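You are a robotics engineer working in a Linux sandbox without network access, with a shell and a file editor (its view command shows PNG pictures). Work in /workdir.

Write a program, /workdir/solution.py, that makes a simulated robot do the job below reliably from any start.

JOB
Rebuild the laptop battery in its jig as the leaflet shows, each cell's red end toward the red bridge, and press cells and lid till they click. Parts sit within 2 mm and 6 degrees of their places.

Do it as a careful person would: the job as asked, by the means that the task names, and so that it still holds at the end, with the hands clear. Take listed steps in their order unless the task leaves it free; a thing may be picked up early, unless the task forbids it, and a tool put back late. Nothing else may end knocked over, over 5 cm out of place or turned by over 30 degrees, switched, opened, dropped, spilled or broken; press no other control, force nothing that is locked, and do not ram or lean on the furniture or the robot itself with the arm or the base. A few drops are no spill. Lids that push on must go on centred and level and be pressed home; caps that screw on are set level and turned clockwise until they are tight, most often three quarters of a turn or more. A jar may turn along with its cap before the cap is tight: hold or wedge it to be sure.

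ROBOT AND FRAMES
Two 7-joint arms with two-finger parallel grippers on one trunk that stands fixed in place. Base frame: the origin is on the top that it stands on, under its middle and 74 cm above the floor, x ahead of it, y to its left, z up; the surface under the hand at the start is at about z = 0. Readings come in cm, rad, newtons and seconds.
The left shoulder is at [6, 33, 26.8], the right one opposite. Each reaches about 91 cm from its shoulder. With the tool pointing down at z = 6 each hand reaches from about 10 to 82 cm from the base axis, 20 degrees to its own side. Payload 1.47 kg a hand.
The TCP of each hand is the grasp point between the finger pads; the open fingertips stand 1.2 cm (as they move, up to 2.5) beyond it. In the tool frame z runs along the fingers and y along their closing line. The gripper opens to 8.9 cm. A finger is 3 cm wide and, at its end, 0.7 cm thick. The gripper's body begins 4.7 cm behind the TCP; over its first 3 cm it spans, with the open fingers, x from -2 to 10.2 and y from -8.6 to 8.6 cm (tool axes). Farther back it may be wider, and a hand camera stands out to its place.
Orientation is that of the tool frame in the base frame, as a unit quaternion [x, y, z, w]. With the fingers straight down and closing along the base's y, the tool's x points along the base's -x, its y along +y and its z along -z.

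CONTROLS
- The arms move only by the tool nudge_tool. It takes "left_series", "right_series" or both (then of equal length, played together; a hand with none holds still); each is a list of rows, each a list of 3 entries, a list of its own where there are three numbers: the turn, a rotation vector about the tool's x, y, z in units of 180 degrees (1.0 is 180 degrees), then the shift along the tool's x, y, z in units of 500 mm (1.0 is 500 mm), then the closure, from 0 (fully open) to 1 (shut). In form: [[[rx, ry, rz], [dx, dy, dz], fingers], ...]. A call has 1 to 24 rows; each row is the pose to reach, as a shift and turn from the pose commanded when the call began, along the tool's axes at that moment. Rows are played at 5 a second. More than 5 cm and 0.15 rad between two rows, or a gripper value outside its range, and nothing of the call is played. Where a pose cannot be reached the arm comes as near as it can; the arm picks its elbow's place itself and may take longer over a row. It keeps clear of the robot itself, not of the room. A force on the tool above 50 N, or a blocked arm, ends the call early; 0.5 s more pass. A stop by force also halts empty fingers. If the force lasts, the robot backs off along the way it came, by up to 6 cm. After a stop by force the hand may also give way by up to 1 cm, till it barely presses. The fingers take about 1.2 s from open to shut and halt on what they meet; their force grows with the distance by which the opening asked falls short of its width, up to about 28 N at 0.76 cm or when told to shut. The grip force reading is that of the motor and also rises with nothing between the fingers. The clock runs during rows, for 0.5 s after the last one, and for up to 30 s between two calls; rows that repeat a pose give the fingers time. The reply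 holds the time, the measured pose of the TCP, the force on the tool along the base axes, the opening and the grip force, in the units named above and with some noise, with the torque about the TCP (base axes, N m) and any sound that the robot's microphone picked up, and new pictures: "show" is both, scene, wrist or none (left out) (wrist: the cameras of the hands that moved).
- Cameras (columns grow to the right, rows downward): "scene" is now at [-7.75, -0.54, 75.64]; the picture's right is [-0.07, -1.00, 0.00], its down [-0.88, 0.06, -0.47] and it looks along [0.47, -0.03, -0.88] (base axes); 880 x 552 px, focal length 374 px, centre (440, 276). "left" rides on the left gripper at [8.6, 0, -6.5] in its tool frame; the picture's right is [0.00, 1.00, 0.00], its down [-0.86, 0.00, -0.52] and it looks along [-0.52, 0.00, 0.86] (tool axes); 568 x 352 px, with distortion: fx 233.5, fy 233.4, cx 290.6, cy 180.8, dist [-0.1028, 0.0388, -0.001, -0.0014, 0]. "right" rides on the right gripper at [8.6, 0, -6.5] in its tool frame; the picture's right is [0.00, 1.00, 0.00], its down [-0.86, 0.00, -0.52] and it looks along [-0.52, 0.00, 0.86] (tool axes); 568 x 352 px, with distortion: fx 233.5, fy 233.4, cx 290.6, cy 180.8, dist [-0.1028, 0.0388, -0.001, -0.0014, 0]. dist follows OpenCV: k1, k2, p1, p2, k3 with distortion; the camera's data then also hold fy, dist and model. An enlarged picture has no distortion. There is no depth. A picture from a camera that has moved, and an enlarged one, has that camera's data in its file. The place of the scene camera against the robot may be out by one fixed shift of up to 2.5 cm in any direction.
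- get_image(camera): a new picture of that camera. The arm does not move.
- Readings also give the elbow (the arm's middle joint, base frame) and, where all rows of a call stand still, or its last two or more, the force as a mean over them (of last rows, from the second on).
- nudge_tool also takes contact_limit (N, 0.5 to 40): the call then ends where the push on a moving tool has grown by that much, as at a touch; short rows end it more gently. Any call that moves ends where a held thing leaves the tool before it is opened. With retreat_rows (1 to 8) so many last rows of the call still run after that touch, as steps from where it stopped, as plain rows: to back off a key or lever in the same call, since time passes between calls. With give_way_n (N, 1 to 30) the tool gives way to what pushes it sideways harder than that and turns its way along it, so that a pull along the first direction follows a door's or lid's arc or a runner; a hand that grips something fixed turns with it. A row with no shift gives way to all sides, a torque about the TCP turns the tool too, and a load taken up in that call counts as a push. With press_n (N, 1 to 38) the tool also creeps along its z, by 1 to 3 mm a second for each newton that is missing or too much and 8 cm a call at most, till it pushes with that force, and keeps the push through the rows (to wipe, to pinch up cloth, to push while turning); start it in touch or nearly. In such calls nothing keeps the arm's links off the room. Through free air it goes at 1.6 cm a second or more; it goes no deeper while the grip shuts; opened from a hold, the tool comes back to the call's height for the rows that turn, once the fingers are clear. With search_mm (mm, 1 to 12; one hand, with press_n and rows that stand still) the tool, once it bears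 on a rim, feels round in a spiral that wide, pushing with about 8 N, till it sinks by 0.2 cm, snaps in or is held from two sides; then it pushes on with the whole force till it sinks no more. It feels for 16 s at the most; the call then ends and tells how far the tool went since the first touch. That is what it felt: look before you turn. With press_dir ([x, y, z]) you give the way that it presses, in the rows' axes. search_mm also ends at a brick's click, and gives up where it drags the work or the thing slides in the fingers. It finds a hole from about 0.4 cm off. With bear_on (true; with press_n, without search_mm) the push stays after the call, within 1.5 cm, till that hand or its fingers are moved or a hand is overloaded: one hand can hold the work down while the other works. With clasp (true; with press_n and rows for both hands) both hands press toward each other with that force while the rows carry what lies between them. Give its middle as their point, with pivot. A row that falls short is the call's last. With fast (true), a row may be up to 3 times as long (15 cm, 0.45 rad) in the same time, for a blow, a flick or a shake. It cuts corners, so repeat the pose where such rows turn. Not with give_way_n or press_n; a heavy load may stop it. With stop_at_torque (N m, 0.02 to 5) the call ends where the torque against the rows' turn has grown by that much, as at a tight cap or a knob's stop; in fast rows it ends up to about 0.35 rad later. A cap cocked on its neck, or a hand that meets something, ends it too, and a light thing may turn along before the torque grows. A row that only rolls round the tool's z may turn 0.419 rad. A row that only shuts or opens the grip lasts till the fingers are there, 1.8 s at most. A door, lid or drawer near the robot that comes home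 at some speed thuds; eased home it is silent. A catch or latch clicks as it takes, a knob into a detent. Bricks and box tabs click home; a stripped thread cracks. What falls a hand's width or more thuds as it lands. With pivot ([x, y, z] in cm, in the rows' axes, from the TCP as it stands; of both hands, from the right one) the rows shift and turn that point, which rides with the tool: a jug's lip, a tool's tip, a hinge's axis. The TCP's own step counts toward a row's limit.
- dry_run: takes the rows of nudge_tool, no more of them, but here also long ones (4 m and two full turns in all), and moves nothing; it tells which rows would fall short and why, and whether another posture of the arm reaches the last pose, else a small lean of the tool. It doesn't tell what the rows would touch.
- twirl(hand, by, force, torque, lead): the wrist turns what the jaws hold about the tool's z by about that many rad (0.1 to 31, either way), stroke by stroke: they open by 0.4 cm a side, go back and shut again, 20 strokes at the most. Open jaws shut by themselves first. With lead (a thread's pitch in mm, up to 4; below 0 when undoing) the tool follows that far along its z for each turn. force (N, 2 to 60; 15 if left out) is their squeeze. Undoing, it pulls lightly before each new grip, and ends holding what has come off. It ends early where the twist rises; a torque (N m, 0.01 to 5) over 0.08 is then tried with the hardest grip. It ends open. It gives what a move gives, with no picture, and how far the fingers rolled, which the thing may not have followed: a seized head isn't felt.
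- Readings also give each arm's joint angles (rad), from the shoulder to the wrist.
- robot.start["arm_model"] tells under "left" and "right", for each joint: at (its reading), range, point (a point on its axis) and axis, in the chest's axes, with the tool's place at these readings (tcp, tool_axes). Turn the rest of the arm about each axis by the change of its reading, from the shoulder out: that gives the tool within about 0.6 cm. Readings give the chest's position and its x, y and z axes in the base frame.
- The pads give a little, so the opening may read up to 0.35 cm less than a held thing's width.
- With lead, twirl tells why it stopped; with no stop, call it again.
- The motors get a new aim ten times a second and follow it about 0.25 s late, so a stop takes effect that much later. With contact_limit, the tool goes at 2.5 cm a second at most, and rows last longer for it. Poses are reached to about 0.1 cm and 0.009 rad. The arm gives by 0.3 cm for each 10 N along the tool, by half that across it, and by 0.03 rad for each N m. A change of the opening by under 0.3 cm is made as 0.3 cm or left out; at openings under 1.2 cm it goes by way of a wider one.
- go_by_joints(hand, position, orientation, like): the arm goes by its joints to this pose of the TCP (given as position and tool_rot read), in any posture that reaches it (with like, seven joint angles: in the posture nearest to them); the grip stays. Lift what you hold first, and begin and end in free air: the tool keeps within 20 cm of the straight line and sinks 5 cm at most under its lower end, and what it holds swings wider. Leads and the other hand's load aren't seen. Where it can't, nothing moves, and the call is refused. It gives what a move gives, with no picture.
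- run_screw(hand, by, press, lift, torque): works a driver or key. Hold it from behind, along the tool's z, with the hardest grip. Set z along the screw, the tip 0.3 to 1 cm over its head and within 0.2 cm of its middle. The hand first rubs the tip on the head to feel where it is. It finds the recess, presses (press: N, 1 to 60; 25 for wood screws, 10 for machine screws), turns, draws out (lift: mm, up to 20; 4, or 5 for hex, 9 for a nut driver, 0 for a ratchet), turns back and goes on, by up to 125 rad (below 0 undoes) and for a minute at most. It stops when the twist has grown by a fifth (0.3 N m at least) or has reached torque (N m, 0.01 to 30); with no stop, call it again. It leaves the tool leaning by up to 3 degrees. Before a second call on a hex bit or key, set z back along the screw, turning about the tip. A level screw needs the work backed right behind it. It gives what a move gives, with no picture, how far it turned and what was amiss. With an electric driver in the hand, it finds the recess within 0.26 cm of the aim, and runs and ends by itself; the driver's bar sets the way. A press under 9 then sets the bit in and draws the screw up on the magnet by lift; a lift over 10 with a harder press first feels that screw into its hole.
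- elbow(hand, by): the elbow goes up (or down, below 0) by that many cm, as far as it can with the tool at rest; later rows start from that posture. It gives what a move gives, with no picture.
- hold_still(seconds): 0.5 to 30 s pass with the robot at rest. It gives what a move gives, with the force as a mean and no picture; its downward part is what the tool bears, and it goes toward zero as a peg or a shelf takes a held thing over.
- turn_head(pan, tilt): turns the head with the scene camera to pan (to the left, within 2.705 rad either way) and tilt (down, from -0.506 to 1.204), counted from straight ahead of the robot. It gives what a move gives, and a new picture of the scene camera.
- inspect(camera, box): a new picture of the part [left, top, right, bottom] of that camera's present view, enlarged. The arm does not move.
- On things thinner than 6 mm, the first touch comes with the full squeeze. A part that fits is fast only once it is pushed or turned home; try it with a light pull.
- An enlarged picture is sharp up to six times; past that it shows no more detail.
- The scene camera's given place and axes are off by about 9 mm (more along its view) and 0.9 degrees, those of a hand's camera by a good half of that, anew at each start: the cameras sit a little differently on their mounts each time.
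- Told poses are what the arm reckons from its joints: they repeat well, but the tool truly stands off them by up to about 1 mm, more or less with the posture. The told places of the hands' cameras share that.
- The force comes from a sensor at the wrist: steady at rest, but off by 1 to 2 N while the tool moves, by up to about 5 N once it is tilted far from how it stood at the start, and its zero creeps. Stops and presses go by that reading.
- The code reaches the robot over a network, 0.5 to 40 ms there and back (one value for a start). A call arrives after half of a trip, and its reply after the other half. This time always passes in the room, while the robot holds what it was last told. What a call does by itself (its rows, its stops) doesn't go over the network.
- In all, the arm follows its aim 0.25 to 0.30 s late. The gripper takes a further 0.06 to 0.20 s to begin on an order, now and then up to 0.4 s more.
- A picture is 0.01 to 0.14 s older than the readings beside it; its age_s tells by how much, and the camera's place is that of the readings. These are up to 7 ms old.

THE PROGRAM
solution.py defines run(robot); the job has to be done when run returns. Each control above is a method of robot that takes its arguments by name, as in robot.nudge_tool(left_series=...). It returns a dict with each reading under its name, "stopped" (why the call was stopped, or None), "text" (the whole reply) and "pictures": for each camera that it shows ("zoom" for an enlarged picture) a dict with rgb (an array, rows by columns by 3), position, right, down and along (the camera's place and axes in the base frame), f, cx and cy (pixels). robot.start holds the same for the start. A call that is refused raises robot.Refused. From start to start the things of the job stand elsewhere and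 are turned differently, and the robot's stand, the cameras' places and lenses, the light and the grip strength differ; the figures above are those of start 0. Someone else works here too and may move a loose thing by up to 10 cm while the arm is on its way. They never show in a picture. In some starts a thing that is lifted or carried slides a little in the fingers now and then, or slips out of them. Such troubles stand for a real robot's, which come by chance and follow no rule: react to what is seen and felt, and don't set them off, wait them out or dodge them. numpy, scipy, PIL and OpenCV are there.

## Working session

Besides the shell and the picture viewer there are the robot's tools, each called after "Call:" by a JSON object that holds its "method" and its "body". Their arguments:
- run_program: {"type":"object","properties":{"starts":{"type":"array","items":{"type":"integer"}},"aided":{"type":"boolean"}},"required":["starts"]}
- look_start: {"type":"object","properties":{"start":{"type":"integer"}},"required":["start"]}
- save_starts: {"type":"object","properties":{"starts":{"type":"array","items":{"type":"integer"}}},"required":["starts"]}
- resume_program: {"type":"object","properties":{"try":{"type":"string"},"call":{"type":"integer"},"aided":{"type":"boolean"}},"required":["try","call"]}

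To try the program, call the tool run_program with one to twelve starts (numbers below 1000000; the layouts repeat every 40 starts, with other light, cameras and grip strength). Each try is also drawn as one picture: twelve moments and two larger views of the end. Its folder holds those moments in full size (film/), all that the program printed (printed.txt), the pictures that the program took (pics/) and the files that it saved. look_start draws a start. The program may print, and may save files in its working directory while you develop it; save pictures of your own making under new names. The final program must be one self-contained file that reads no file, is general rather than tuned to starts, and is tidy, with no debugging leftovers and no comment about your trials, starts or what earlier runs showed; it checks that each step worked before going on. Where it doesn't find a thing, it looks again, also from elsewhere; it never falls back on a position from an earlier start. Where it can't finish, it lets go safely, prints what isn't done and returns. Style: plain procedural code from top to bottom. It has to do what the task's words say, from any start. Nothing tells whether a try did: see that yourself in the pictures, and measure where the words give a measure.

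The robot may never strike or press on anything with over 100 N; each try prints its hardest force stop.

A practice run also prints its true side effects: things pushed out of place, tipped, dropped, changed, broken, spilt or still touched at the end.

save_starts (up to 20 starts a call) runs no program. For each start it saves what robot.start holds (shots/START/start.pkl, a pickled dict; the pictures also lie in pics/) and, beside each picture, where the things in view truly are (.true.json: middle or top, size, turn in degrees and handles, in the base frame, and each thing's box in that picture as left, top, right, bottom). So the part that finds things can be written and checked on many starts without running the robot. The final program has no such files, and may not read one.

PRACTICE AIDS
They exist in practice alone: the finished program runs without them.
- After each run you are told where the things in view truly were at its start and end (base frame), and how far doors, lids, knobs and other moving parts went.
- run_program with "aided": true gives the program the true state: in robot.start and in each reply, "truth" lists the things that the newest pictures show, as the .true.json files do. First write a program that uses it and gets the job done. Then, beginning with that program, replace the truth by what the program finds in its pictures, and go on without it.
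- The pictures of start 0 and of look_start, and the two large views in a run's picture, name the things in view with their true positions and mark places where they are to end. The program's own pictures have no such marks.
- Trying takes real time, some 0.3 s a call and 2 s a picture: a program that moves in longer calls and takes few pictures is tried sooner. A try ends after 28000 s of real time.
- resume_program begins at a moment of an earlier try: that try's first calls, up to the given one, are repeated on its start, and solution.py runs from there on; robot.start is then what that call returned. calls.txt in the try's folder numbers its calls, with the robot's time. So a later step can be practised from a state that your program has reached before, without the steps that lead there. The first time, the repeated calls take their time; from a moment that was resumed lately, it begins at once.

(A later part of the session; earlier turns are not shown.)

Call:
{"method": "run_program", "body": {"starts": [78,50,41,43,46,47,49,51,52,54,56,57]}}

```text
start 78: the program ran to its end; ended at 835 s after 564 calls; force stops 0; side effects: none; picture: runs/019_start78/film.png
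truly, at the start (base frame, cm): protection board middle [48.6, -22.7, 2.0], turned -81.0 degrees; blue contact bridge middle [25.0, -27.0, 1.6], turned 0.0 degrees; white contact bridge middle [29.8, -27.0, 1.6], turned 0.0 degrees; white contact bridge middle [34.6, -27.0, 1.6], turned 0.0 degrees; red contact bridge middle [39.4, -27.0, 1.6], turned 0.0 degrees; round cell middle [29.4, 40.3, 0.9], turned 159.0 degrees; round cell middle [18.4, 20.9, 0.9], turned 28.0 degrees; round cell middle [46.5, 11.0, 0.9], turned -104.0 degrees; round cell middle [32.6, 10.3, 0.9], turned -11.0 degrees; round cell middle [41.3, 26.3, 2.5], turned -90.0 degrees; round cell middle [49.2, 24.8, 0.9], turned 91.0 degrees; battery lid middle [35.8, -36.7, 1.5], turned 0.0 degrees; pack parts tray middle [35.8, -32.2, 0.8], turned -90.0 degrees; cell tray middle [33.8, 21.8, 1.0], turned -90.0 degrees; battery leaflet middle [63.5, -3.6, 13.3], turned -90.0 degrees; battery shell middle [30.8, -5.2, 2.0], turned -90.0 degrees
truly, at the end (base frame, cm): protection board middle [30.9, -15.9, 2.6], turned -90.0 degrees; red contact bridge middle [30.9, -14.2, 2.6], turned 90.0 degrees; round cell middle [32.7, -10.7, 2.6], turned -89.0 degrees; round cell middle [32.7, -3.7, 2.6], turned -90.0 degrees; round cell middle [29.1, 3.3, 2.6], turned -90.0 degrees; round cell middle [29.2, -10.7, 2.6], turned -90.0 degrees; round cell middle [32.6, 3.3, 2.6], turned -90.0 degrees; battery lid middle [30.9, -5.1, 3.0], turned -90.0 degrees
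done 12 calls 564 506:the lid is not home; 510:the scene camera does not see the jig; 512:the left camera does not see the jig; 516:the right camera does not see the jig; 516:the jig is not to be seen

start 50: the program ran to its end; ended at 831 s after 547 calls; force stops 1, the hardest at 50 N; side effects: none; picture: runs/019_start50/film.png
truly, at the start (base frame, cm): protection board middle [43.9, -30.3, 2.2], turned 100.0 degrees; blue contact bridge middle [25.0, -30.7, 1.6], turned 1.0 degrees; white contact bridge middle [29.8, -30.6, 1.6], turned 1.0 degrees; white contact bridge middle [34.6, -30.4, 1.6], turned 1.0 degrees; red contact bridge middle [39.4, -30.3, 1.6], turned 1.0 degrees; round cell middle [31.4, 5.5, 0.9], turned 166.0 degrees; round cell middle [22.7, 13.1, 1.8], turned 59.0 degrees; round cell middle [38.9, 30.9, 0.9], turned -1.0 degrees; round cell middle [29.7, 18.6, 1.5], turned 83.0 degrees; round cell middle [47.5, 21.7, 0.9], turned 117.0 degrees; round cell middle [43.8, 12.3, 1.8], turned 5.0 degrees; battery lid middle [36.0, -40.1, 1.5], turned 1.0 degrees; battery leaflet middle [62.5, -9.2, 13.3], turned -90.0 degrees; cell tray middle [33.4, 16.8, 1.0], turned -89.0 degrees; battery shell middle [30.8, -10.2, 2.0], turned -90.0 degrees; pack jig middle [30.8, -10.2, 1.0], turned -90.0 degrees
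truly, at the end (base frame, cm): protection board middle [30.8, -21.1, 2.6], turned -90.0 degrees; round cell middle [29.1, -8.7, 2.6], turned -90.0 degrees; round cell middle [32.6, -15.7, 2.6], turned -90.0 degrees; round cell middle [29.1, -1.7, 2.6], turned -90.0 degrees; battery lid middle [30.9, -10.1, 3.0], turned -90.0 degrees
done 12 calls 547 327:the cell slipped out; 346:the right arm was stopped (right hand): the held thing left the tool; the commanded pose is now the measured one; 346:the cell slipped out

start 41: the program ran to its end; ended at 681 s after 444 calls; force stops 0; side effects: none; picture: runs/019_start41/film.png
truly, at the start (base frame, cm): protection board middle [42.2, -21.3, 2.6], turned 1.0 degrees; blue contact bridge middle [20.9, -22.4, 1.6], turned 1.0 degrees; white contact bridge middle [25.7, -22.3, 1.6], turned 1.0 degrees; white contact bridge middle [30.5, -22.1, 1.6], turned 1.0 degrees; red contact bridge middle [35.3, -22.0, 1.6], turned 1.0 degrees; round cell middle [40.5, 37.6, 1.6], turned -105.0 degrees; round cell middle [17.3, 19.9, 1.9], turned 38.0 degrees; round cell middle [28.8, 31.3, 2.5], turned 90.0 degrees; round cell middle [32.7, 35.9, 1.9], turned 87.0 degrees; round cell middle [45.3, 26.9, 0.9], turned 133.0 degrees; round cell middle [36.3, 22.3, 2.5], turned 90.0 degrees; battery lid middle [31.9, -31.8, 1.5], turned 1.0 degrees; cell tray middle [28.8, 26.8, 1.0], turned -90.0 degrees; battery leaflet middle [58.2, -0.6, 13.3], turned -90.0 degrees; pack parts tray middle [31.8, -27.3, 0.8], turned -89.0 degrees; battery shell middle [25.8, -0.2, 2.0], turned -90.0 degrees
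truly, at the end (base frame, cm): protection board middle [25.8, -11.1, 2.6], turned -90.0 degrees; round cell middle [27.6, 1.3, 2.6], turned -90.0 degrees; round cell middle [24.1, 1.3, 2.6], turned -90.0 degrees; round cell middle [27.6, 8.3, 2.6], turned -90.0 degrees; round cell middle [27.6, -5.7, 2.6], turned -90.0 degrees; round cell middle [24.1, -5.7, 2.6], turned -90.0 degrees; battery lid middle [25.9, -0.1, 3.0], turned -90.0 degrees
done 12 calls 444

start 43: the program ran to its end; ended at 829 s after 538 calls; force stops 0; side effects: none; picture: runs/019_start43/film.png
truly, at the start (base frame, cm): protection board middle [43.3, -22.2, 2.1], turned -58.0 degrees; blue contact bridge middle [24.9, -21.8, 1.6], turned -2.0 degrees; white contact bridge middle [29.7, -22.0, 1.6], turned -2.0 degrees; white contact bridge middle [34.5, -22.2, 1.6], turned -2.0 degrees; red contact bridge middle [39.3, -22.4, 1.6], turned -2.0 degrees; round cell middle [23.1, 33.1, 1.7], turned 95.0 degrees; round cell middle [24.8, 21.3, 1.7], turned 44.0 degrees; round cell middle [34.4, 35.1, 1.5], turned 179.0 degrees; round cell middle [32.8, 16.8, 1.8], turned -53.0 degrees; round cell middle [53.9, 30.9, 0.9], turned -91.0 degrees; round cell middle [38.9, 20.8, 1.6], turned 108.0 degrees; battery lid middle [35.3, -32.0, 1.5], turned -2.0 degrees; battery shell middle [30.8, -0.2, 2.0], turned -90.0 degrees; cell tray middle [33.8, 26.8, 1.0], turned -90.0 degrees; pack jig middle [30.8, -0.2, 1.0], turned -90.0 degrees; battery leaflet middle [61.8, 0.4, 13.3], turned -90.0 degrees
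truly, at the end (base frame, cm): protection board middle [30.9, -11.0, 2.6], turned -90.0 degrees; blue contact bridge middle [30.9, 11.8, 2.6], turned 91.0 degrees; white contact bridge middle [30.8, 4.8, 2.6], turned 90.0 degrees; white contact bridge middle [30.9, -2.2, 2.6], turned 90.0 degrees; red contact bridge middle [30.9, -9.2, 2.6], turned 90.0 degrees; round cell middle [29.1, -5.7, 2.6], turned -90.0 degrees; round cell middle [29.1, 8.3, 2.6], turned -90.0 degrees; round cell middle [32.6, 1.3, 2.6], turned -90.0 degrees; round cell middle [29.1, 1.3, 2.6], turned -90.0 degrees; round cell middle [32.6, 8.3, 2.6], turned -90.0 degrees; round cell middle [32.6, -5.7, 2.6], turned -90.0 degrees; battery lid middle [30.9, -0.1, 3.0], turned -90.0 degrees
done 12 calls 538 190:the left arm was stopped (left hand): the held thing left the tool; the commanded pose is now the measured one; 190:the cell slipped out

start 46: the program ran to its end; ended at 745 s after 494 calls; force stops 0; side effects: none; picture: runs/019_start46/film.png
truly, at the start (base frame, cm): protection board middle [43.8, -26.2, 2.2], turned 70.0 degrees; blue contact bridge middle [25.0, -27.0, 1.6], turned 0.0 degrees; white contact bridge middle [29.8, -27.0, 1.6], turned 0.0 degrees; white contact bridge middle [34.6, -27.0, 1.6], turned 0.0 degrees; red contact bridge middle [39.4, -27.0, 1.6], turned 0.0 degrees; round cell middle [26.3, 26.3, 2.5], turned -90.0 degrees; round cell middle [26.3, 17.3, 2.5], turned 90.0 degrees; round cell middle [33.8, 26.3, 2.5], turned 90.0 degrees; round cell middle [32.1, 13.8, 1.8], turned 126.0 degrees; round cell middle [38.0, 26.7, 1.5], turned -90.0 degrees; round cell middle [48.6, 15.9, 1.4], turned 157.0 degrees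; battery lid middle [35.8, -36.7, 1.5], turned 0.0 degrees; battery shell middle [30.8, -5.2, 2.0], turned -90.0 degrees; cell tray middle [33.8, 21.8, 1.0], turned -90.0 degrees; pack jig middle [30.8, -5.2, 1.0], turned -90.0 degrees; battery leaflet middle [62.8, -5.2, 13.3], turned -90.0 degrees
truly, at the end (base frame, cm): protection board middle [30.8, -16.0, 2.6], turned -90.0 degrees; blue contact bridge middle [30.8, 6.7, 2.6], turned -91.0 degrees; white contact bridge middle [30.8, -7.2, 2.6], turned 90.0 degrees; white contact bridge middle [30.8, -0.3, 2.6], turned 90.0 degrees; red contact bridge middle [30.8, -14.3, 2.6], turned 90.0 degrees; round cell middle [29.1, -3.7, 2.6], turned -90.0 degrees; round cell middle [32.6, 3.3, 2.6], turned -90.0 degrees; round cell middle [29.1, 3.3, 2.6], turned -90.0 degrees; round cell middle [32.6, -10.7, 2.6], turned -90.0 degrees; round cell middle [29.1, -10.7, 2.6], turned -90.0 degrees; round cell middle [32.6, -3.7, 2.6], turned -90.0 degrees; battery lid middle [30.9, -5.1, 3.0], turned -90.0 degrees
done 12 calls 494 163:the white bridge slipped out

start 47: the program ran to its end; ended at 738 s after 492 calls; force stops 0; side effects: none; picture: runs/019_start47/film.png
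truly, at the start (base frame, cm): protection board middle [49.1, -28.6, 2.2], turned 96.0 degrees; blue contact bridge middle [25.4, -26.3, 1.6], turned -2.0 degrees; white contact bridge middle [30.2, -26.4, 1.6], turned -2.0 degrees; white contact bridge middle [35.0, -26.6, 1.6], turned -2.0 degrees; red contact bridge middle [39.8, -26.7, 1.6], turned -2.0 degrees; round cell middle [17.2, 23.1, 0.9], turned -62.0 degrees; round cell middle [30.7, 23.5, 1.5], turned 154.0 degrees; round cell middle [18.6, 13.3, 0.9], turned -88.0 degrees; round cell middle [33.9, 13.5, 1.5], turned -178.0 degrees; round cell middle [54.4, 25.6, 0.9], turned -109.0 degrees; round cell middle [48.2, 12.0, 0.9], turned 41.0 degrees; battery lid middle [35.9, -36.3, 1.5], turned -2.0 degrees; cell tray middle [33.8, 21.8, 1.0], turned -90.0 degrees; battery shell middle [30.8, -5.2, 2.0], turned -90.0 degrees; pack jig middle [30.8, -5.2, 1.0], turned -90.0 degrees; battery leaflet middle [62.8, -5.2, 13.3], turned -90.0 degrees
truly, at the end (base frame, cm): protection board middle [30.9, -16.1, 2.6], turned -90.0 degrees; red contact bridge middle [30.9, -14.3, 2.6], turned 90.0 degrees; round cell middle [29.1, -3.8, 2.6], turned -90.0 degrees; round cell middle [32.6, 3.2, 2.6], turned -90.0 degrees; round cell middle [29.1, -10.8, 2.6], turned -90.0 degrees; round cell middle [29.1, 3.2, 2.6], turned -90.0 degrees; battery lid middle [30.9, -5.2, 3.0], turned -90.0 degrees
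done 12 calls 492

start 49: the program ran to its end; ended at 798 s after 510 calls; force stops 0; side effects: none; picture: runs/019_start49/film.png
truly, at the start (base frame, cm): protection board middle [39.1, -23.3, 1.6], turned 132.0 degrees; blue contact bridge middle [20.8, -21.1, 1.6], turned 0.0 degrees; white contact bridge middle [25.6, -21.1, 1.6], turned 0.0 degrees; white contact bridge middle [30.4, -21.1, 1.6], turned 0.0 degrees; red contact bridge middle [35.2, -21.2, 1.6], turned 0.0 degrees; round cell middle [36.8, 42.3, 0.9], turned 134.0 degrees; round cell middle [24.0, 35.0, 1.8], turned -87.0 degrees; round cell middle [18.6, 25.2, 1.5], turned 77.0 degrees; round cell middle [28.6, 20.7, 2.5], turned -90.0 degrees; round cell middle [47.7, 35.1, 0.9], turned 125.0 degrees; round cell middle [45.5, 11.9, 0.9], turned -152.0 degrees; battery lid middle [31.6, -30.8, 1.5], turned 0.0 degrees; cell tray middle [28.7, 25.2, 1.0], turned -90.0 degrees; battery leaflet middle [58.4, -0.2, 13.3], turned -90.0 degrees; battery shell middle [25.8, -0.2, 2.0], turned -90.0 degrees; pack jig middle [25.8, -0.2, 1.0], turned -90.0 degrees
truly, at the end (base frame, cm): protection board middle [25.8, -11.0, 2.6], turned -90.0 degrees; red contact bridge middle [25.9, -9.2, 2.6], turned 90.0 degrees; round cell middle [27.6, 1.3, 2.6], turned -90.0 degrees; round cell middle [27.6, 8.3, 2.6], turned -90.0 degrees; round cell middle [24.1, -5.7, 2.6], turned -90.0 degrees; round cell middle [27.6, -5.7, 2.6], turned -90.0 degrees; round cell middle [24.1, 1.3, 2.6], turned -90.0 degrees; battery lid middle [25.9, -0.1, 3.0], turned -90.0 degrees
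done 12 calls 510 196:the left arm was stopped (left hand): the held thing left the tool; the commanded pose is now the measured one; 196:the cell slipped out; 288:the right arm has no clear way; 290:the right arm has no clear way

start 51: the program ran to its end; ended at 856 s after 540 calls; force stops 0; side effects: none; picture: runs/019_start51/film.png
truly, at the start (base frame, cm): protection board middle [47.6, -19.1, 1.8], turned 104.0 degrees; blue contact bridge middle [25.0, -17.0, 1.6], turned 0.0 degrees; white contact bridge middle [29.8, -17.0, 1.6], turned 0.0 degrees; white contact bridge middle [34.6, -17.0, 1.6], turned 0.0 degrees; red contact bridge middle [39.4, -17.0, 1.6], turned 0.0 degrees; round cell middle [28.7, 39.3, 1.8], turned 87.0 degrees; round cell middle [24.1, 28.8, 1.5], turned -102.0 degrees; round cell middle [31.3, 29.8, 1.5], turned 88.0 degrees; round cell middle [39.5, 16.7, 0.9], turned 11.0 degrees; round cell middle [36.6, 31.6, 1.5], turned -76.0 degrees; round cell middle [49.2, 35.2, 0.9], turned 85.0 degrees; battery lid middle [35.8, -26.7, 1.5], turned 0.0 degrees; pack parts tray middle [35.8, -22.2, 0.8], turned -90.0 degrees; battery leaflet middle [62.8, 5.1, 13.3], turned -91.0 degrees; battery shell middle [30.8, 4.8, 2.0], turned -90.0 degrees; pack jig middle [30.8, 4.8, 1.0], turned -90.0 degrees
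truly, at the end (base frame, cm): protection board middle [30.8, -6.0, 2.6], turned -90.0 degrees; blue contact bridge middle [30.9, 16.8, 2.6], turned 90.0 degrees; white contact bridge middle [30.8, 2.8, 2.6], turned 89.0 degrees; white contact bridge middle [30.9, 9.7, 2.6], turned 91.0 degrees; red contact bridge middle [30.9, -4.2, 2.6], turned 90.0 degrees; round cell middle [29.1, 13.3, 2.6], turned -90.0 degrees; round cell middle [32.6, 6.3, 2.6], turned -90.0 degrees; round cell middle [32.6, -0.7, 2.6], turned -90.0 degrees; round cell middle [29.1, 6.3, 2.6], turned -89.0 degrees; round cell middle [29.1, -0.7, 2.6], turned -90.0 degrees; round cell middle [32.6, 13.3, 2.6], turned -90.0 degrees; battery lid middle [30.9, 4.9, 3.0], turned -90.0 degrees
done 12 calls 540

start 52: the program ran to its end; ended at 774 s after 510 calls; force stops 0; side effects: none; picture: runs/019_start52/film.png
truly, at the start (base frame, cm): protection board middle [43.9, -24.5, 1.8], turned 176.0 degrees; blue contact bridge middle [25.0, -27.0, 1.6], turned 0.0 degrees; white contact bridge middle [29.8, -27.0, 1.6], turned 0.0 degrees; white contact bridge middle [34.6, -27.0, 1.6], turned 0.0 degrees; red contact bridge middle [39.4, -27.0, 1.6], turned 0.0 degrees; round cell middle [17.3, 23.5, 0.9], turned -26.0 degrees; round cell middle [26.9, 18.0, 2.5], turned 91.0 degrees; round cell middle [42.4, 31.1, 1.5], turned -179.0 degrees; round cell middle [29.9, 27.1, 1.5], turned -82.0 degrees; round cell middle [35.3, 18.8, 1.5], turned -5.0 degrees; round cell middle [38.4, 26.1, 1.5], turned -136.0 degrees; battery lid middle [35.8, -36.7, 1.5], turned 0.0 degrees; pack parts tray middle [35.8, -32.2, 0.8], turned -90.0 degrees; battery leaflet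 middle [62.5, -2.3, 13.3], turned -91.0 degrees; battery shell middle [30.8, -5.2, 2.0], turned -90.0 degrees; pack jig middle [30.8, -5.2, 1.0], turned -90.0 degrees
truly, at the end (base frame, cm): protection board middle [30.8, -16.1, 2.6], turned -90.0 degrees; white contact bridge middle [30.8, -0.3, 2.6], turned 90.0 degrees; red contact bridge middle [30.9, -14.2, 2.6], turned 90.0 degrees; round cell middle [29.1, -10.7, 2.6], turned -90.0 degrees; round cell middle [29.1, -3.7, 2.6], turned -90.0 degrees; round cell middle [32.6, -10.7, 2.6], turned -90.0 degrees; battery lid middle [30.9, -5.1, 3.0], turned -90.0 degrees
done 12 calls 510 188:the cell is not where it was seen

start 54: the program ran to its end; ended at 837 s after 534 calls; force stops 0; side effects: none; picture: runs/019_start54/film.png
truly, at the start (base frame, cm): protection board middle [47.0, -25.5, 2.6], turned -1.0 degrees; blue contact bridge middle [25.7, -25.6, 1.6], turned -1.0 degrees; white contact bridge middle [30.5, -25.7, 1.6], turned -1.0 degrees; white contact bridge middle [35.3, -25.8, 1.6], turned -1.0 degrees; red contact bridge middle [40.1, -26.0, 1.6], turned -1.0 degrees; round cell middle [26.0, 24.8, 2.5], turned -89.0 degrees; round cell middle [23.5, 12.4, 1.8], turned 69.0 degrees; round cell middle [29.5, 15.5, 1.5], turned 97.0 degrees; round cell middle [17.5, 33.7, 0.9], turned 53.0 degrees; round cell middle [41.5, 19.3, 2.7], turned -112.0 degrees; round cell middle [47.2, 13.4, 1.6], turned 176.0 degrees; battery lid middle [36.2, -35.6, 1.5], turned -1.0 degrees; cell tray middle [33.6, 20.4, 1.0], turned -89.0 degrees; battery shell middle [30.8, -5.2, 2.0], turned -90.0 degrees; pack jig middle [30.8, -5.2, 1.0], turned -90.0 degrees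; battery leaflet middle [63.0, -3.2, 13.3], turned -89.0 degrees
truly, at the end (base frame, cm): protection board middle [30.8, -16.1, 2.6], turned -90.0 degrees; blue contact bridge middle [30.9, 6.8, 2.6], turned -90.0 degrees; white contact bridge middle [30.9, -0.2, 2.6], turned 89.0 degrees; white contact bridge middle [30.9, -7.3, 2.6], turned -90.0 degrees; red contact bridge middle [30.9, -14.3, 2.6], turned 90.0 degrees; round cell middle [32.6, 3.3, 2.6], turned -90.0 degrees; round cell middle [29.1, -3.7, 2.6], turned -90.0 degrees; round cell middle [32.6, -3.7, 2.6], turned -90.0 degrees; round cell middle [29.1, -10.7, 2.6], turned -90.0 degrees; round cell middle [32.6, -10.7, 2.6], turned -90.0 degrees; battery lid middle [30.9, -5.1, 3.0], turned -90.0 degrees
done 12 calls 526 400:the right arm has no clear way; 418:the right arm has no clear way

start 56: the program ran to its end; ended at 833 s after 555 calls; force stops 0; side effects: none; picture: runs/019_start56/film.png
truly, at the start (base frame, cm): protection board middle [48.2, -35.1, 1.8], turned 96.0 degrees; blue contact bridge middle [25.6, -31.3, 1.6], turned -1.0 degrees; white contact bridge middle [30.4, -31.3, 1.6], turned -1.0 degrees; white contact bridge middle [35.2, -31.4, 1.6], turned -1.0 degrees; red contact bridge middle [40.0, -31.5, 1.6], turned -1.0 degrees; round cell middle [30.6, 22.4, 1.5], turned -123.0 degrees; round cell middle [27.5, 8.4, 1.8], turned -143.0 degrees; round cell middle [43.8, 29.5, 0.9], turned -4.0 degrees; round cell middle [33.8, 12.3, 2.5], turned -90.0 degrees; round cell middle [52.6, 13.4, 0.9], turned 74.0 degrees; round cell middle [41.3, 12.3, 2.5], turned 90.0 degrees; battery lid middle [36.3, -41.1, 1.5], turned -1.0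 degrees; pack parts tray middle [36.3, -36.6, 0.8], turned -91.0 degrees; cell tray middle [33.8, 16.8, 1.0], turned -90.0 degrees; battery shell middle [30.8, -10.2, 2.0], turned -90.0 degrees; pack jig middle [30.8, -10.2, 1.0], turned -90.0 degrees
truly, at the end (base frame, cm): protection board middle [30.8, -21.1, 2.6], turned -90.0 degrees; white contact bridge middle [30.9, -5.2, 2.6], turned 90.0 degrees; white contact bridge middle [30.9, -12.3, 2.6], turned 90.0 degrees; red contact bridge middle [30.9, -19.2, 2.6], turned -90.0 degrees; round cell middle [32.6, -1.7, 2.6], turned -90.0 degrees; round cell middle [29.1, -15.7, 2.6], turned -90.0 degrees; round cell middle [29.1, -1.7, 2.6], turned -90.0 degrees; round cell middle [32.6, -8.7, 2.6], turned -90.0 degrees; round cell middle [29.1, -8.7, 2.6], turned -89.0 degrees; round cell middle [32.6, -15.7, 2.6], turned -89.0 degrees; battery lid middle [30.9, -10.1, 3.0], turned -90.0 degrees
done 12 calls 555 197:the cell slipped out; 397:the left arm was stopped (left hand): the held thing left the tool; the commanded pose is now the measured one; 397:the cell slipped out; 422:the cell slipped out

start 57: the program ran to its end; ended at 908 s after 582 calls; force stops 0; side effects: none; picture: runs/019_start57/film.png
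truly, at the start (base frame, cm): protection board middle [43.9, -33.5, 2.2], turned 43.0 degrees; blue contact bridge middle [20.0, -32.0, 1.6], turned 0.0 degrees; white contact bridge middle [24.8, -32.0, 1.6], turned 0.0 degrees; white contact bridge middle [29.6, -32.0, 1.6], turned 0.0 degrees; red contact bridge middle [34.4, -32.0, 1.6], turned 0.0 degrees; round cell middle [20.7, 6.7, 1.8], turned 75.0 degrees; round cell middle [15.1, 16.0, 0.9], turned 83.0 degrees; round cell middle [19.7, 25.1, 1.8], turned 59.0 degrees; round cell middle [25.3, 18.2, 1.5], turned -88.0 degrees; round cell middle [32.2, 18.5, 1.5], turned -120.0 degrees; round cell middle [42.9, 24.2, 0.9], turned -65.0 degrees; battery lid middle [30.8, -41.7, 1.5], turned 0.0 degrees; pack parts tray middle [30.8, -37.2, 0.8], turned -90.0 degrees; battery leaflet middle [57.4, -6.6, 13.3], turned -87.0 degrees; battery shell middle [25.8, -10.2, 2.0], turned -90.0 degrees; pack jig middle [25.8, -10.2, 1.0], turned -90.0 degrees
truly, at the end (base frame, cm): protection board middle [25.8, -21.0, 2.6], turned -90.0 degrees; round cell middle [27.6, -1.7, 2.6], turned -90.0 degrees; battery lid middle [25.9, -10.1, 3.0], turned -90.0 degrees
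done 12 calls 582 144:the white bridge slipped out; 304:the left arm was stopped (left hand): the held thing left the tool; the commanded pose is now the measured one; 304:the cell slipped out
```

```bash
cd /workdir; ls; ls runs | tail -20; wc -l src/*.py; ls runs/019_start78 | head -80
```

```text
__pycache__
dev
pics
runs
shots
solution.py
src
src_v1
start0
view
018_start50
018_start53
018_start55
018_start58
018_start59
018_start60
018_start72
018_start78
019_start41
019_start43
019_start46
019_start47
019_start49
019_start50
019_start51
019_start52
019_start54
019_start56
019_start57
019_start78
   77 src/a_geo.py
   80 src/b_parts.py
  229 src/c_arm.py
  121 src/d_see.py
  151 src/e_look.py
  215 src/f_bench.py
  243 src/g_take.py
  181 src/h_seat.py
 1297 total
calls.log
calls.txt
cp_0.pkl
cp_0_36.pkl
cp_10_361.pkl
cp_11_419.pkl
cp_1_70.pkl
cp_2_98.pkl
cp_3_127.pkl
cp_4_155.pkl
cp_5_183.pkl
cp_6_218.pkl
cp_7_253.pkl
cp_8_291.pkl
cp_9_325.pkl
film
film.png
fit_0021_cal_0.jpg
fit_0021_cal_1.jpg
fit_0021_cal_2.jpg
fit_0021_cal_3.jpg
fit_0021_cal_4.jpg
fit_0034_cal_0.jpg
fit_0034_cal_1.jpg
fit_0034_cal_2.jpg
fit_0034_cal_3.jpg
fit_0034_cal_4.jpg
fit_0043_spot.jpg
fit_0045_match_0.jpg
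fit_0045_match_1.jpg
fit_0049_close_0.jpg
fit_0049_close_1.jpg
fit_0049_close_2.jpg
fit_0064_held_0.jpg
fit_0064_held_1.jpg
fit_0064_jig0_0.jpg
fit_0064_jig1_0.jpg
fit_0070_jig0_0.jpg
fit_0070_jig1_0.jpg
fit_0070_mis_0.jpg
fit_0070_mis_1.jpg
fit_0075_spot.jpg
fit_0077_match_0.jpg
fit_0077_match_1.jpg
fit_0080_close_0.jpg
fit_0080_close_1.jpg
fit_0080_close_2.jpg
fit_0092_held_0.jpg
fit_0092_held_1.jpg
fit_0092_jig0_0.jpg
fit_0092_jig1_0.jpg
fit_0098_jig0_0.jpg
fit_0098_jig1_0.jpg
fit_0098_mis_0.jpg
fit_0098_mis_1.jpg
fit_0103_spot.jpg
fit_0105_match_0.jpg
fit_0105_match_1.jpg
fit_0108_close_0.jpg
fit_0108_close_1.jpg
fit_0108_close_2.jpg
fit_0121_held_0.jpg
fit_0121_held_1.jpg
fit_0121_jig0_0.jpg
fit_0121_jig1_0.jpg
fit_0127_jig0_0.jpg
fit_0127_jig1_0.jpg
fit_0127_mis_0.jpg
fit_0127_mis_1.jpg
fit_0132_spot.jpg
fit_0134_match_0.jpg
fit_0134_match_1.jpg
fit_0137_close_0.jpg
fit_0137_close_1.jpg
fit_0137_close_2.jpg
fit_0149_held_0.jpg
fit_0149_held_1.jpg
fit_0149_jig0_0.jpg
fit_0149_jig1_0.jpg
fit_0155_jig0_0.jpg
```

```bash
cd /workdir; cat src/a_geo.py src/b_parts.py src/c_arm.py
```

```text
"""Rebuilds the laptop battery in its jig: board, four bridges, six cells, lid.

Lengths are in cm and poses are 4 x 4 matrices in the robot's base frame.
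The jig's x runs along the shell toward the red end and its y toward the far row.
"""
from contextlib import suppress
from itertools import islice, permutations, product
from types import SimpleNamespace as Record

import cv2
import numpy as np
from numpy.linalg import inv, norm
from scipy.spatial import ConvexHull
from scipy.spatial.transform import Rotation

now = Record()  # what is known of the robot and the bench at present


class Trouble(Exception):
    """A step did not work."""


# ---------------------------------------------------------------- geometry

def frame(place=(0, 0, 0), axes=np.eye(3)):
    pose = np.eye(4)
    pose[:3, :3], pose[:3, 3] = axes, place
    return pose


def shift(x, y, z):
    return frame((x, y, z))


def turn(axis, degrees):
    return frame(axes=Rotation.from_euler(axis, degrees, degrees=True).as_matrix())


def twist(step):
    """The pose for six numbers: a shift and a rotation vector."""
    return frame(step[:3], Rotation.from_rotvec(step[3:]).as_matrix())


def between(start, end):
    """The six numbers that lead from one pose to another, in the axes of the first."""
    step = inv(start) @ end
    return np.r_[step[:3, 3], Rotation.from_matrix(step[:3, :3]).as_rotvec()]


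def put(pose, points):
    return np.asarray(points, float) @ pose[:3, :3].T + pose[:3, 3]


def unit(vectors):
    return vectors / np.maximum(norm(vectors, axis=-1, keepdims=True), 1e-9)


def heading(vector):
    return np.degrees(np.arctan2(vector[1], vector[0]))


def box(xs, ys, zs):
    return np.array(list(product(xs, ys, zs)), float)


def rod(radius, xs):
    around = np.linspace(0, 2 * np.pi, 32, endpoint=False)
    return np.array([(x, radius * np.cos(a), radius * np.sin(a)) for x in xs for a in around])


def solid(corners, margin=.04):
    """A convex body as the planes that bound it."""
    return np.unique(ConvexHull(corners).equations.round(4), axis=0) - (0, 0, 0, margin)


DOWN = turn('y', 180)

# ---------------------------------------------------------------- the things
# A shape is a list of convex pieces (colour, corners) about the thing's middle, turned as it sits in the jig.
# Its first piece is the one to look for. A 'plain' piece has edges of no sure colour, an 'unseen' one only hides others.

ROWS = (1.75, -1.75)
MARKS = ([('pink', box((x - a, x + a), (y - b, y + b), (1.59, 1.6)))
          for x in (7.7, .7, -6.3) for y in ROWS for a, b in ((.46, .11), (.11, .46))]
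         + [('white', box((x - .46, x + .46), (y - .11, y + .11), (1.59, 1.6))) for x in (3.5, -3.5, -10.5) for y in ROWS])
CLAMPS = ([('orange', box((x - 1.18, x + 1.18), (y - .4, y + .4), (1.4, 1.8))) for x in (-10, 10) for y in (-3.44, 3.44)]
          + [('orange', box((x - .5, x + .5), (-1.49, 1.49), (1.4, 1.8))) for x in (-13.04, 13.04)])
WALLS = ([box((-12.3, 12.3), (y, 1.04 * y), (1.6, 2.6)) for y in (-2.7, 2.7)]
         + [box((x, 1.01 * x), (-2.8, 2.8), (1.6, 2.6)) for x in (-12.2, 12.2)]
         + [box((-12.5, 12.5), (y, 1.07 * y), (1.4, 2)) for y in (-2.8, 2.8)]
         + [box((x, 1.016 * x), (-3, 3), (1.4, 2)) for x in (-12.3, 12.3)]
         + [box((-12.2, 8.9), (y, 1.6 * y), (1.6, 2.45)) for y in (-.5, .5)])
PLATE = box((-14, 14), (-4.8, 4.8), (0, 1.4))
JIG = Record(shape=MARKS + CLAMPS)


def faces(use, closing, middle, width, span, heights, lowest=None):
    """Two faces to grip, across the thing's x, y or z, with points spread over them.

    use: 'fit' puts the thing in, with the fingertips above lowest so that they clear the shell;
    'pass' leaves the other hand room to take it; 'free' only gets it out of a tight place.
    """
    axes = shift(*middle) @ {'x': turn('z', 90), 'y': np.eye(4), 'z': turn('x', 90)}[closing]
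    points = put(axes, box(np.arange(-span, span + .01, .1), [0], np.arange(heights[0], heights[1] + .01, .1)))
    return Record(name=(use, closing), use=use, axes=axes, width=width, points=points, lowest=lowest)


def bridge(name, colour):
    top = box((-.1, .1), (-2.65, 2.65), (.89, .9))
    pads = [box((x, 1.1 * x), (y - .55, y + .55), (-.58, .5)) for x in (-.2, .2) for y in ROWS]
    return Record(
        name=name, shape=[(colour, np.r_[box((-.2, .2), (-2.65, 2.65), (-.9, .6)), top])] + [('plain', piece) for piece in [top] + pads],
        grips=[faces('fit', 'x', (0, 0, 0), .4, 2.6, (-.9, .6), -.15), faces('pass', 'y', (0, 0, 0), 5.3, .2, (-.9, .9)),
               faces('free', 'z', (0, 0, 0), 1.8, .1, (-2.6, 2.6)), faces('free', 'x', (0, 0, 0), .4, 2.6, (-.9, .6))],
        rests=[0, 90], twins=[turn('z', 0), turn('z', 180)], slack=(1, 1, 1, .1, .1, .3),
        hover=1.5, drop=.7, clicks=False, presses=[(0, 0, .9)])


# rests: the ways it may lie, as turns about its y; twins: turns that leave it the same; slack: how far
# a first guess of its pose may be out; hover: the height over its seat at which it is sighted;
# drop: the height from which it finds its seat by itself; presses: where it is pushed home.
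BOARD = Record(
    name='board',
    shape=[('yellow', box((-.15, .75), (-1.3, 1.3), (-.765, .925))),
           ('green', np.r_[box((-1.06, 1.06), (-2.3, 2.3), (-.925, -.765)), box((-.9, .9), (-2.46, 2.46), (-.925, -.765))])],
    grips=[faces('fit', 'x', (.3, 0, 0), .9, 1.3, (-.7, .9), .1), faces('fit', 'y', (.3, 0, 0), 2.6, .4, (-.7, .9), .1),
           faces('pass', 'y', (0, 0, -.85), 4.9, .9, (0, 0)), faces('free', 'x', (0, 0, -.85), 2.1, 2.3, (0, 0)),
           faces('free', 'z', (.3, 0, 0), 1.85, .4, (-1.3, 1.3))],
    rests=range(0, 360, 45), twins=[np.eye(4)], slack=(1, 1, 1, .5, .5, .5),
    hover=1.4, drop=.4, clicks=False, presses=[(.3, 0, .925)])
RED, BLUE, WHITE = bridge('red bridge', 'red'), bridge('blue bridge', 'blue'), bridge('white bridge', 'cream')
BRIDGES = (RED, BLUE, WHITE)
HOLDER = ('unseen', box((-.55, .55), (-2.95, 2.95), (-1, -.15)))
CELL = Record(
    name='cell', shape=[('red', rod(.9, (2.26, 3.08))), ('green', rod(.9, (-3.24, 2.26)))],
    grips=[faces('fit', 'y', (0, 0, 0), 1.8, 3.2, (0, 0), -.6), faces('free', 'x', (0, 0, 0), 6.5, .6, (-.5, .5))]
    + [faces('free', 'y', (x, 0, 0), 1.8, .8, (0, 0)) for x in (-2.35, 2.35)],
    rests=[0], twins=[turn('x', angle) for angle in range(0, 360, 15)], slack=(1, 1, 1, .001, .3, .3),
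    hover=2.2, drop=1.1, clicks=True, presses=[(0, 0, .9)])
LID = Record(
    name='lid', shape=[('white', box((-8, 4), (-2.1, 2.1), (.84, .85))), ('grey', box((-12.5, 12.5), (-3, 3), (-.85, .85)))],
    grips=[faces('fit', 'y', (0, 0, 0), 6, 4, (-.8, .8), -.4)],
    rests=[0], twins=[np.eye(4)], slack=(1, 1, 1, .1, .1, .2),
    hover=2.2, drop=.45, clicks=True, presses=[(0, 0, .85), (8.5, 0, .85), (-9.5, 0, .85)])

# The leaflet's order, and each seat in the jig's frame.
STEPS = ([(BOARD, shift(10.9, 0, 2.55)), (RED, shift(9.1, 0, 2.55)), (BLUE, shift(-11.9, 0, 2.55))]
         + [(WHITE, shift(x, 0, 2.55)) for x in (2.1, -4.9)]
         + [(CELL, shift(x, y, 2.55)) for y in ROWS for x in (5.6, -1.4, -8.4)]
         + [(LID, shift(0, 0, 2.85))])


def bounds(part, margin=0):
    corners = np.vstack([corners for _, corners in part.shape])
    return box(*zip(corners.min(0) - margin, corners.max(0) + margin))


# ---------------------------------------------------------------- the arms

SIDE = {'left': 1, 'right': -1}
OTHER = {'left': 'right', 'right': 'left'}
UPPER, FORE, WRIST = np.array([[5.25, 0, 29.3], [-7.75, 0, 34.25], [-7.6, 0, 24.68]])
FLIP = np.diag([-1., -1, 1])
LOWEST, HIGHEST = np.array([[-2.8, -1.8, -2.8, .5, -2.8, .05, -2.75], [2.8, 1.8, 2.8, 3, 2.8, 2.8, 2.75]])
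RAISED = np.array([0, -.6, 0, 2.3, 0, 1.45])
OPEN = 8.9
# Balls that cover an arm: link, x, outward y and z in the link's axes, radius.
BALLS = np.array([
    (0, 0, 0, -8, 5), (0, 0, 2, 0, 5), (1, 0, -8, 0, 5), (1, 0, -8, 8, 5), (1, 0, -7, 14, 5), (1, 0, 0, 16, 5),
    (2, 0, 0, 22, 5.5), (2, 5.25, -2, 29.3, 5.5), (3, 0, 8.5, 0, 6), (3, -4.25, 8, 5.7, 6), (3, -7.75, 6, 9.7, 6),
    (3, -7.75, 0, 14.7, 5.5), (4, 0, 0, -11.5, 5), (4, 0, -6, -6.5, 4.5), (4, 0, -6, 0, 4.5), (5, 0, 0, 0, 4.5),
    (5, -7.6, 0, -3.5, 4.5), (5, -7.6, 0, 2.5, 4.5), (6, 0, 0, -14, 4.5), (6, 0, 2.3, -8.5, 3.7),
    (6, 0, -2.3, -8.5, 3.7), (6, 8.6, 0, -7.5, 2.8), (6, 6.5, 0, -12, 2.5)])
POSTS = np.array([(0, 0, z, 7) for z in range(0, 75, 6)] + [(6, y, z, 5) for y in (-33, 33) for z in (0, 5, 10, 15)])


def call(control, **arguments):
    reply = getattr(now.robot, control)(**arguments)
    now.readings.update(reply)
    now.clicked |= any(line.startswith('heard') and ('snap' in line or 'click' in line) for line in reply['text'].splitlines())
    return reply


def succeeds(action, *arguments):
    try:
        action(*arguments)
        return True
    except (Trouble, now.robot.Refused) as trouble:
        print(f'{action.__name__}: {trouble}')
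        return False


def tool(hand):
    return frame(now.readings[hand + '_position'], Rotation.from_quat(now.readings[hand + '_tool_rot']).as_matrix())


def joints(hand):
    return np.array(now.readings[hand + '_joint angles'], float)


def gap(hand):
    return now.readings[hand + '_finger_gap']


def tip(opening):
    """How far the fingertips stand beyond the TCP."""
    return np.sqrt(5.5 ** 2 - (opening / 2 - .9) ** 2) - 3


def spins(axis, angles):
    return Rotation.from_rotvec(np.outer(angles, np.eye(3)['xyz'.index(axis)])).as_matrix()


def links(hand, q):
    """Axes and origins of the seven links for many postures. The last link is the tool."""
    axes, total = [], np.eye(3)
    for index, angles in enumerate(np.atleast_2d(q).T):
        total = total @ (spins('y', angles) if index % 2 else spins('z', -SIDE[hand] * angles))
        axes.append(total)
    axes[6] = axes[6] @ FLIP
    shoulder = np.tile([6, 33 * SIDE[hand], 26.8], (len(total), 1))
    elbow = shoulder + axes[2] @ UPPER
    wrist = elbow + axes[3] @ FORE
    return np.stack(axes, 1), np.stack([shoulder] * 3 + [elbow, wrist, wrist, wrist + axes[5] @ WRIST], 1)


def postures(hand, pose):
    """Joint angles that reach a pose, one set for each of many angles of the last joint."""
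    q7 = np.arange(LOWEST[6] + .01, HIGHEST[6], .03)
    sixth = pose[:3, :3] @ FLIP @ spins('z', -q7)
    span = pose[:3, 3] - sixth @ WRIST - (6, 33 * SIDE[hand], 26.8)
    found = []
    with np.errstate(invalid='ignore', divide='ignore'):
        bend = np.arccos(((span ** 2).sum(1) - UPPER @ UPPER - FORE @ FORE) / (2 * norm(UPPER) * norm(FORE)))
        q4 = np.nan_to_num(bend + np.arctan2(UPPER[0], UPPER[2]) - np.arctan2(FORE[0], FORE[2]))
        local = spins('y', -q4) @ UPPER + FORE
        across, along = (span * sixth[:, :, 0]).sum(1), (span * sixth[:, :, 2]).sum(1)
        for branch, sign in product((1, -1), (1, -1)):
            angle = np.arctan2(across, along) + branch * np.arccos(local[:, 2] / np.hypot(across, along))
            z = np.sin(angle)[:, None] * sixth[:, :, 0] + np.cos(angle)[:, None] * sixth[:, :, 2]
            x = (span - local[:, 2:] * z) / local[:, :1]
            fourth = np.stack([x, np.cross(z, x), z], -1)
            third, rest = fourth @ spins('y', -q4), fourth.transpose(0, 2, 1) @ sixth
            found.append(np.c_[np.arctan2(sign * third[:, 1, 2], sign * third[:, 0, 2]), sign * np.arccos(third[:, 2, 2]),
                               np.arctan2(sign * third[:, 2, 1], -sign * third[:, 2, 0]), q4,
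                               np.arctan2(-rest[:, 0, 1], rest[:, 1, 1]), np.arctan2(-rest[:, 2, 0], rest[:, 2, 2]), q7])
        q = np.vstack(found) * np.resize([-SIDE[hand], 1], 7)
        return q[((q > LOWEST) & (q < HIGHEST)).all(1)]


def balls(hand, q, opening):
    """Centres and radii of the balls that cover the arm, the fingers and what they hold."""
    table = np.r_[BALLS * (1, 1, SIDE[hand], 1, 1),
                  [(6, 0, side * (opening / 2 + 2), -3.5, 2.2) for side in (1, -1)],
                  [(6, side * now.load[hand], 0, 1, 2 if now.load[hand] else 0) for side in (1, -1)],
                  [(6, 0, side * opening / 2, tip(opening) - 1.4, 1.4) for side in (1, -1)]]
    axes, origins = links(hand, q)
    link = table[:, 0].astype(int)
    return origins[:, link] + np.einsum('nbij,bj->nbi', axes[:, link], table[:, 1:4]), table[:, 4]


def clearance(hand, q, opening, low=False, alone=False):
    """The least distance of the arm from the room, the other arm and what lies on the bench.

    With low, the fingers are free to go down among the things; with alone, the other arm will make way.
    """
    centres, radii = balls(hand, q, opening)
    others, other_radii = balls(OTHER[hand], joints(OTHER[hand]), gap(OTHER[hand]))
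    fixed = POSTS if alone else np.r_[POSTS, np.c_[others[0], other_radii + 1]]
    apart = norm(centres[:, 8:, None] - fixed[:, :3], axis=3) - fixed[:, 3]
    x, y, z = np.moveaxis(centres, -1, 0)
    foot, right, left = now.leaflet
    room = np.min([now.wall - y, now.back - x, z - (2 if low else 3),
                   np.max([.93 * (foot + .4 * z - x), right - y, y - left, z - 27], 0)], 0)
    room[:, 8:] = np.minimum(room[:, 8:], apart.min(2))
    room[:, 15:] = np.minimum(room[:, 15:], (norm(centres[:, 15:, None] - centres[:, None, :6], axis=3) - radii[:6]).min(2))
    return (room - radii)[:, :-4 if low else None].min(1)


def best_posture(hand, pose, opening, low=False, alone=False, like=None):
    """The easiest posture for a pose and how awkward it is; infinitely so if there is none."""
    q = postures(hand, pose)
    if not len(q):
        return None, np.inf
    near_limit = np.maximum(.3 - np.minimum(q - LOWEST, HIGHEST - q), 0)
    cost = q ** 2 @ (.3, 0, 1, 0, 1, 0, 0) + 15 * (near_limit ** 2).sum(1) + .05 * ((q - joints(hand)) ** 2).sum(1)
    if like is not None:
        cost = 4 * ((q - like) ** 2).sum(1)
    best = np.argsort(cost)[:50]
    room = clearance(hand, q[best], opening, low, alone)
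    cost = cost[best] + np.where(room < 0, np.inf, .3 * np.maximum(3 - room, 0) ** 2)
    return q[best[cost.argmin()]], cost.min()


def crowding(hand, posture, pose, opening):
    """How much room the arm would lack after a straight move from a posture to a pose."""
    q = postures(hand, pose)
    return max(-clearance(hand, q[norm(q - posture, axis=1).argmin()], opening, low=True)[0], 0) if len(q) else np.inf


def routes(hand, goal):
    """Clear ways to a posture, in short legs: straight if it can be, else higher up, else by some detour."""
    lifts = [(margin, share, np.zeros(6)) for margin in (2.5, 1) for share in (0, .3, .6, 1)]
    lifts += [(1, 1, swerve) for swerve in np.random.default_rng(0).normal(size=(100, 6)) * .4]
    for margin, share, swerve in lifts:
        start = joints(hand)
        vias = [np.r_[q[:6] + share * (RAISED + swerve - q[:6]), q[6]] for q in (start, goal)] if share else []
        legs = list(zip([start] + vias, vias + [goal]))
        needed = min(margin, clearance(hand, [start, goal], gap(hand)).min() - .5)
        if clearance(hand, np.vstack([np.linspace(a, b, 25) for a, b in legs]), gap(hand)).min() > needed:
            yield np.vstack([np.linspace(a, b, 2 + int(max(abs(b - a)[:6].max() / .9, abs(b - a)[6] / 3)))[1:] for a, b in legs])


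def go(hand, q):
    axes, origins = links(hand, q)
    reply = call('go_by_joints', hand=hand, position=origins[0, 6].tolist(), like=q.tolist(),
                 orientation=Rotation.from_matrix(axes[0, 6]).as_quat().tolist())
    now.aimed[hand] = tool(hand) if reply['stopped'] else frame(origins[0, 6], axes[0, 6])
    if reply['stopped']:
        raise Trouble(f'the {hand} arm was {reply["stopped"]}')


def travel(hand, pose, like=None):
    """A long move by the joints, from free air to free air."""
    goal, cost = best_posture(hand, pose, gap(hand), like=like)
    for way in islice(routes(hand, goal), 4 if cost < np.inf else 0):
        with suppress(now.robot.Refused):
            for q in way:
                go(hand, q)
            return
    raise Trouble(f'the {hand} arm has no clear way')


def move(hand, pose, opening=None, stride=3., rest=0, **options):
    """A short straight move, in rows of at most stride cm, with the fingers at the given opening."""
    if opening is not None:
        now.closure[hand] = float(np.clip(1 - opening / OPEN, 0, 1))
    start = now.aimed[hand]
    step = between(start, pose)
    count = int(min(max(norm(step[:3]) / stride, norm(step[3:]) / .13) + 1, 24 - rest))
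    parts = np.r_[np.arange(1, count + 1) / count, np.ones(rest)]
    rows = [[(part * step[3:] / np.pi).tolist(), (part * step[:3] / 50).tolist(), now.closure[hand]] for part in parts]
    reply = call('nudge_tool', **{hand + '_series': rows}, **options)
    if reply['stopped']:
        done = between(start, tool(hand))[:3] @ step[:3] / max(step[:3] @ step[:3], 1e-6)
        pose = start @ twist(np.clip(done, 0, 1) * step)
    now.aimed[hand] = pose if norm(between(pose, tool(hand))[:3]) < 1.5 else tool(hand)
    return reply


def grip(hand, opening):
    """Sets the fingers; an opening of 0 squeezes."""
    now.closure[hand] = float(np.clip(1 - opening / OPEN, 0, 1))
    return call('nudge_tool', **{hand + '_series': [[[0, 0, 0], [0, 0, 0], now.closure[hand]]] * 2})


def lifted(pose):
    """The pose straight above, in free air."""
    return shift(0, 0, max(11 - pose[2, 3], 0)) @ pose


def rise(hand):
    if tool(hand)[2, 3] < 10.5:
        move(hand, lifted(now.aimed[hand]))


def park(hand):
    """Takes the arm up, out of the other's way and out of the head camera's view."""
    pose = shift(28, 33 * SIDE[hand], 50) @ turn('z', 90 * SIDE[hand]) @ DOWN
    now.watching = False
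    if norm(between(pose, tool(hand))) > .5:
        rise(hand)
        travel(hand, pose)


def park_both():
    for hand in SIDE:
        park(hand)


def easiest(hand, choices, low=False):
    """Of (pose, penalty) pairs, the index of the one that suits the arm best, and its cost."""
    costs = [best_posture(hand, pose, gap(hand), low)[1] + penalty for pose, penalty in choices]
    return int(np.argmin(costs)), min(costs)
```

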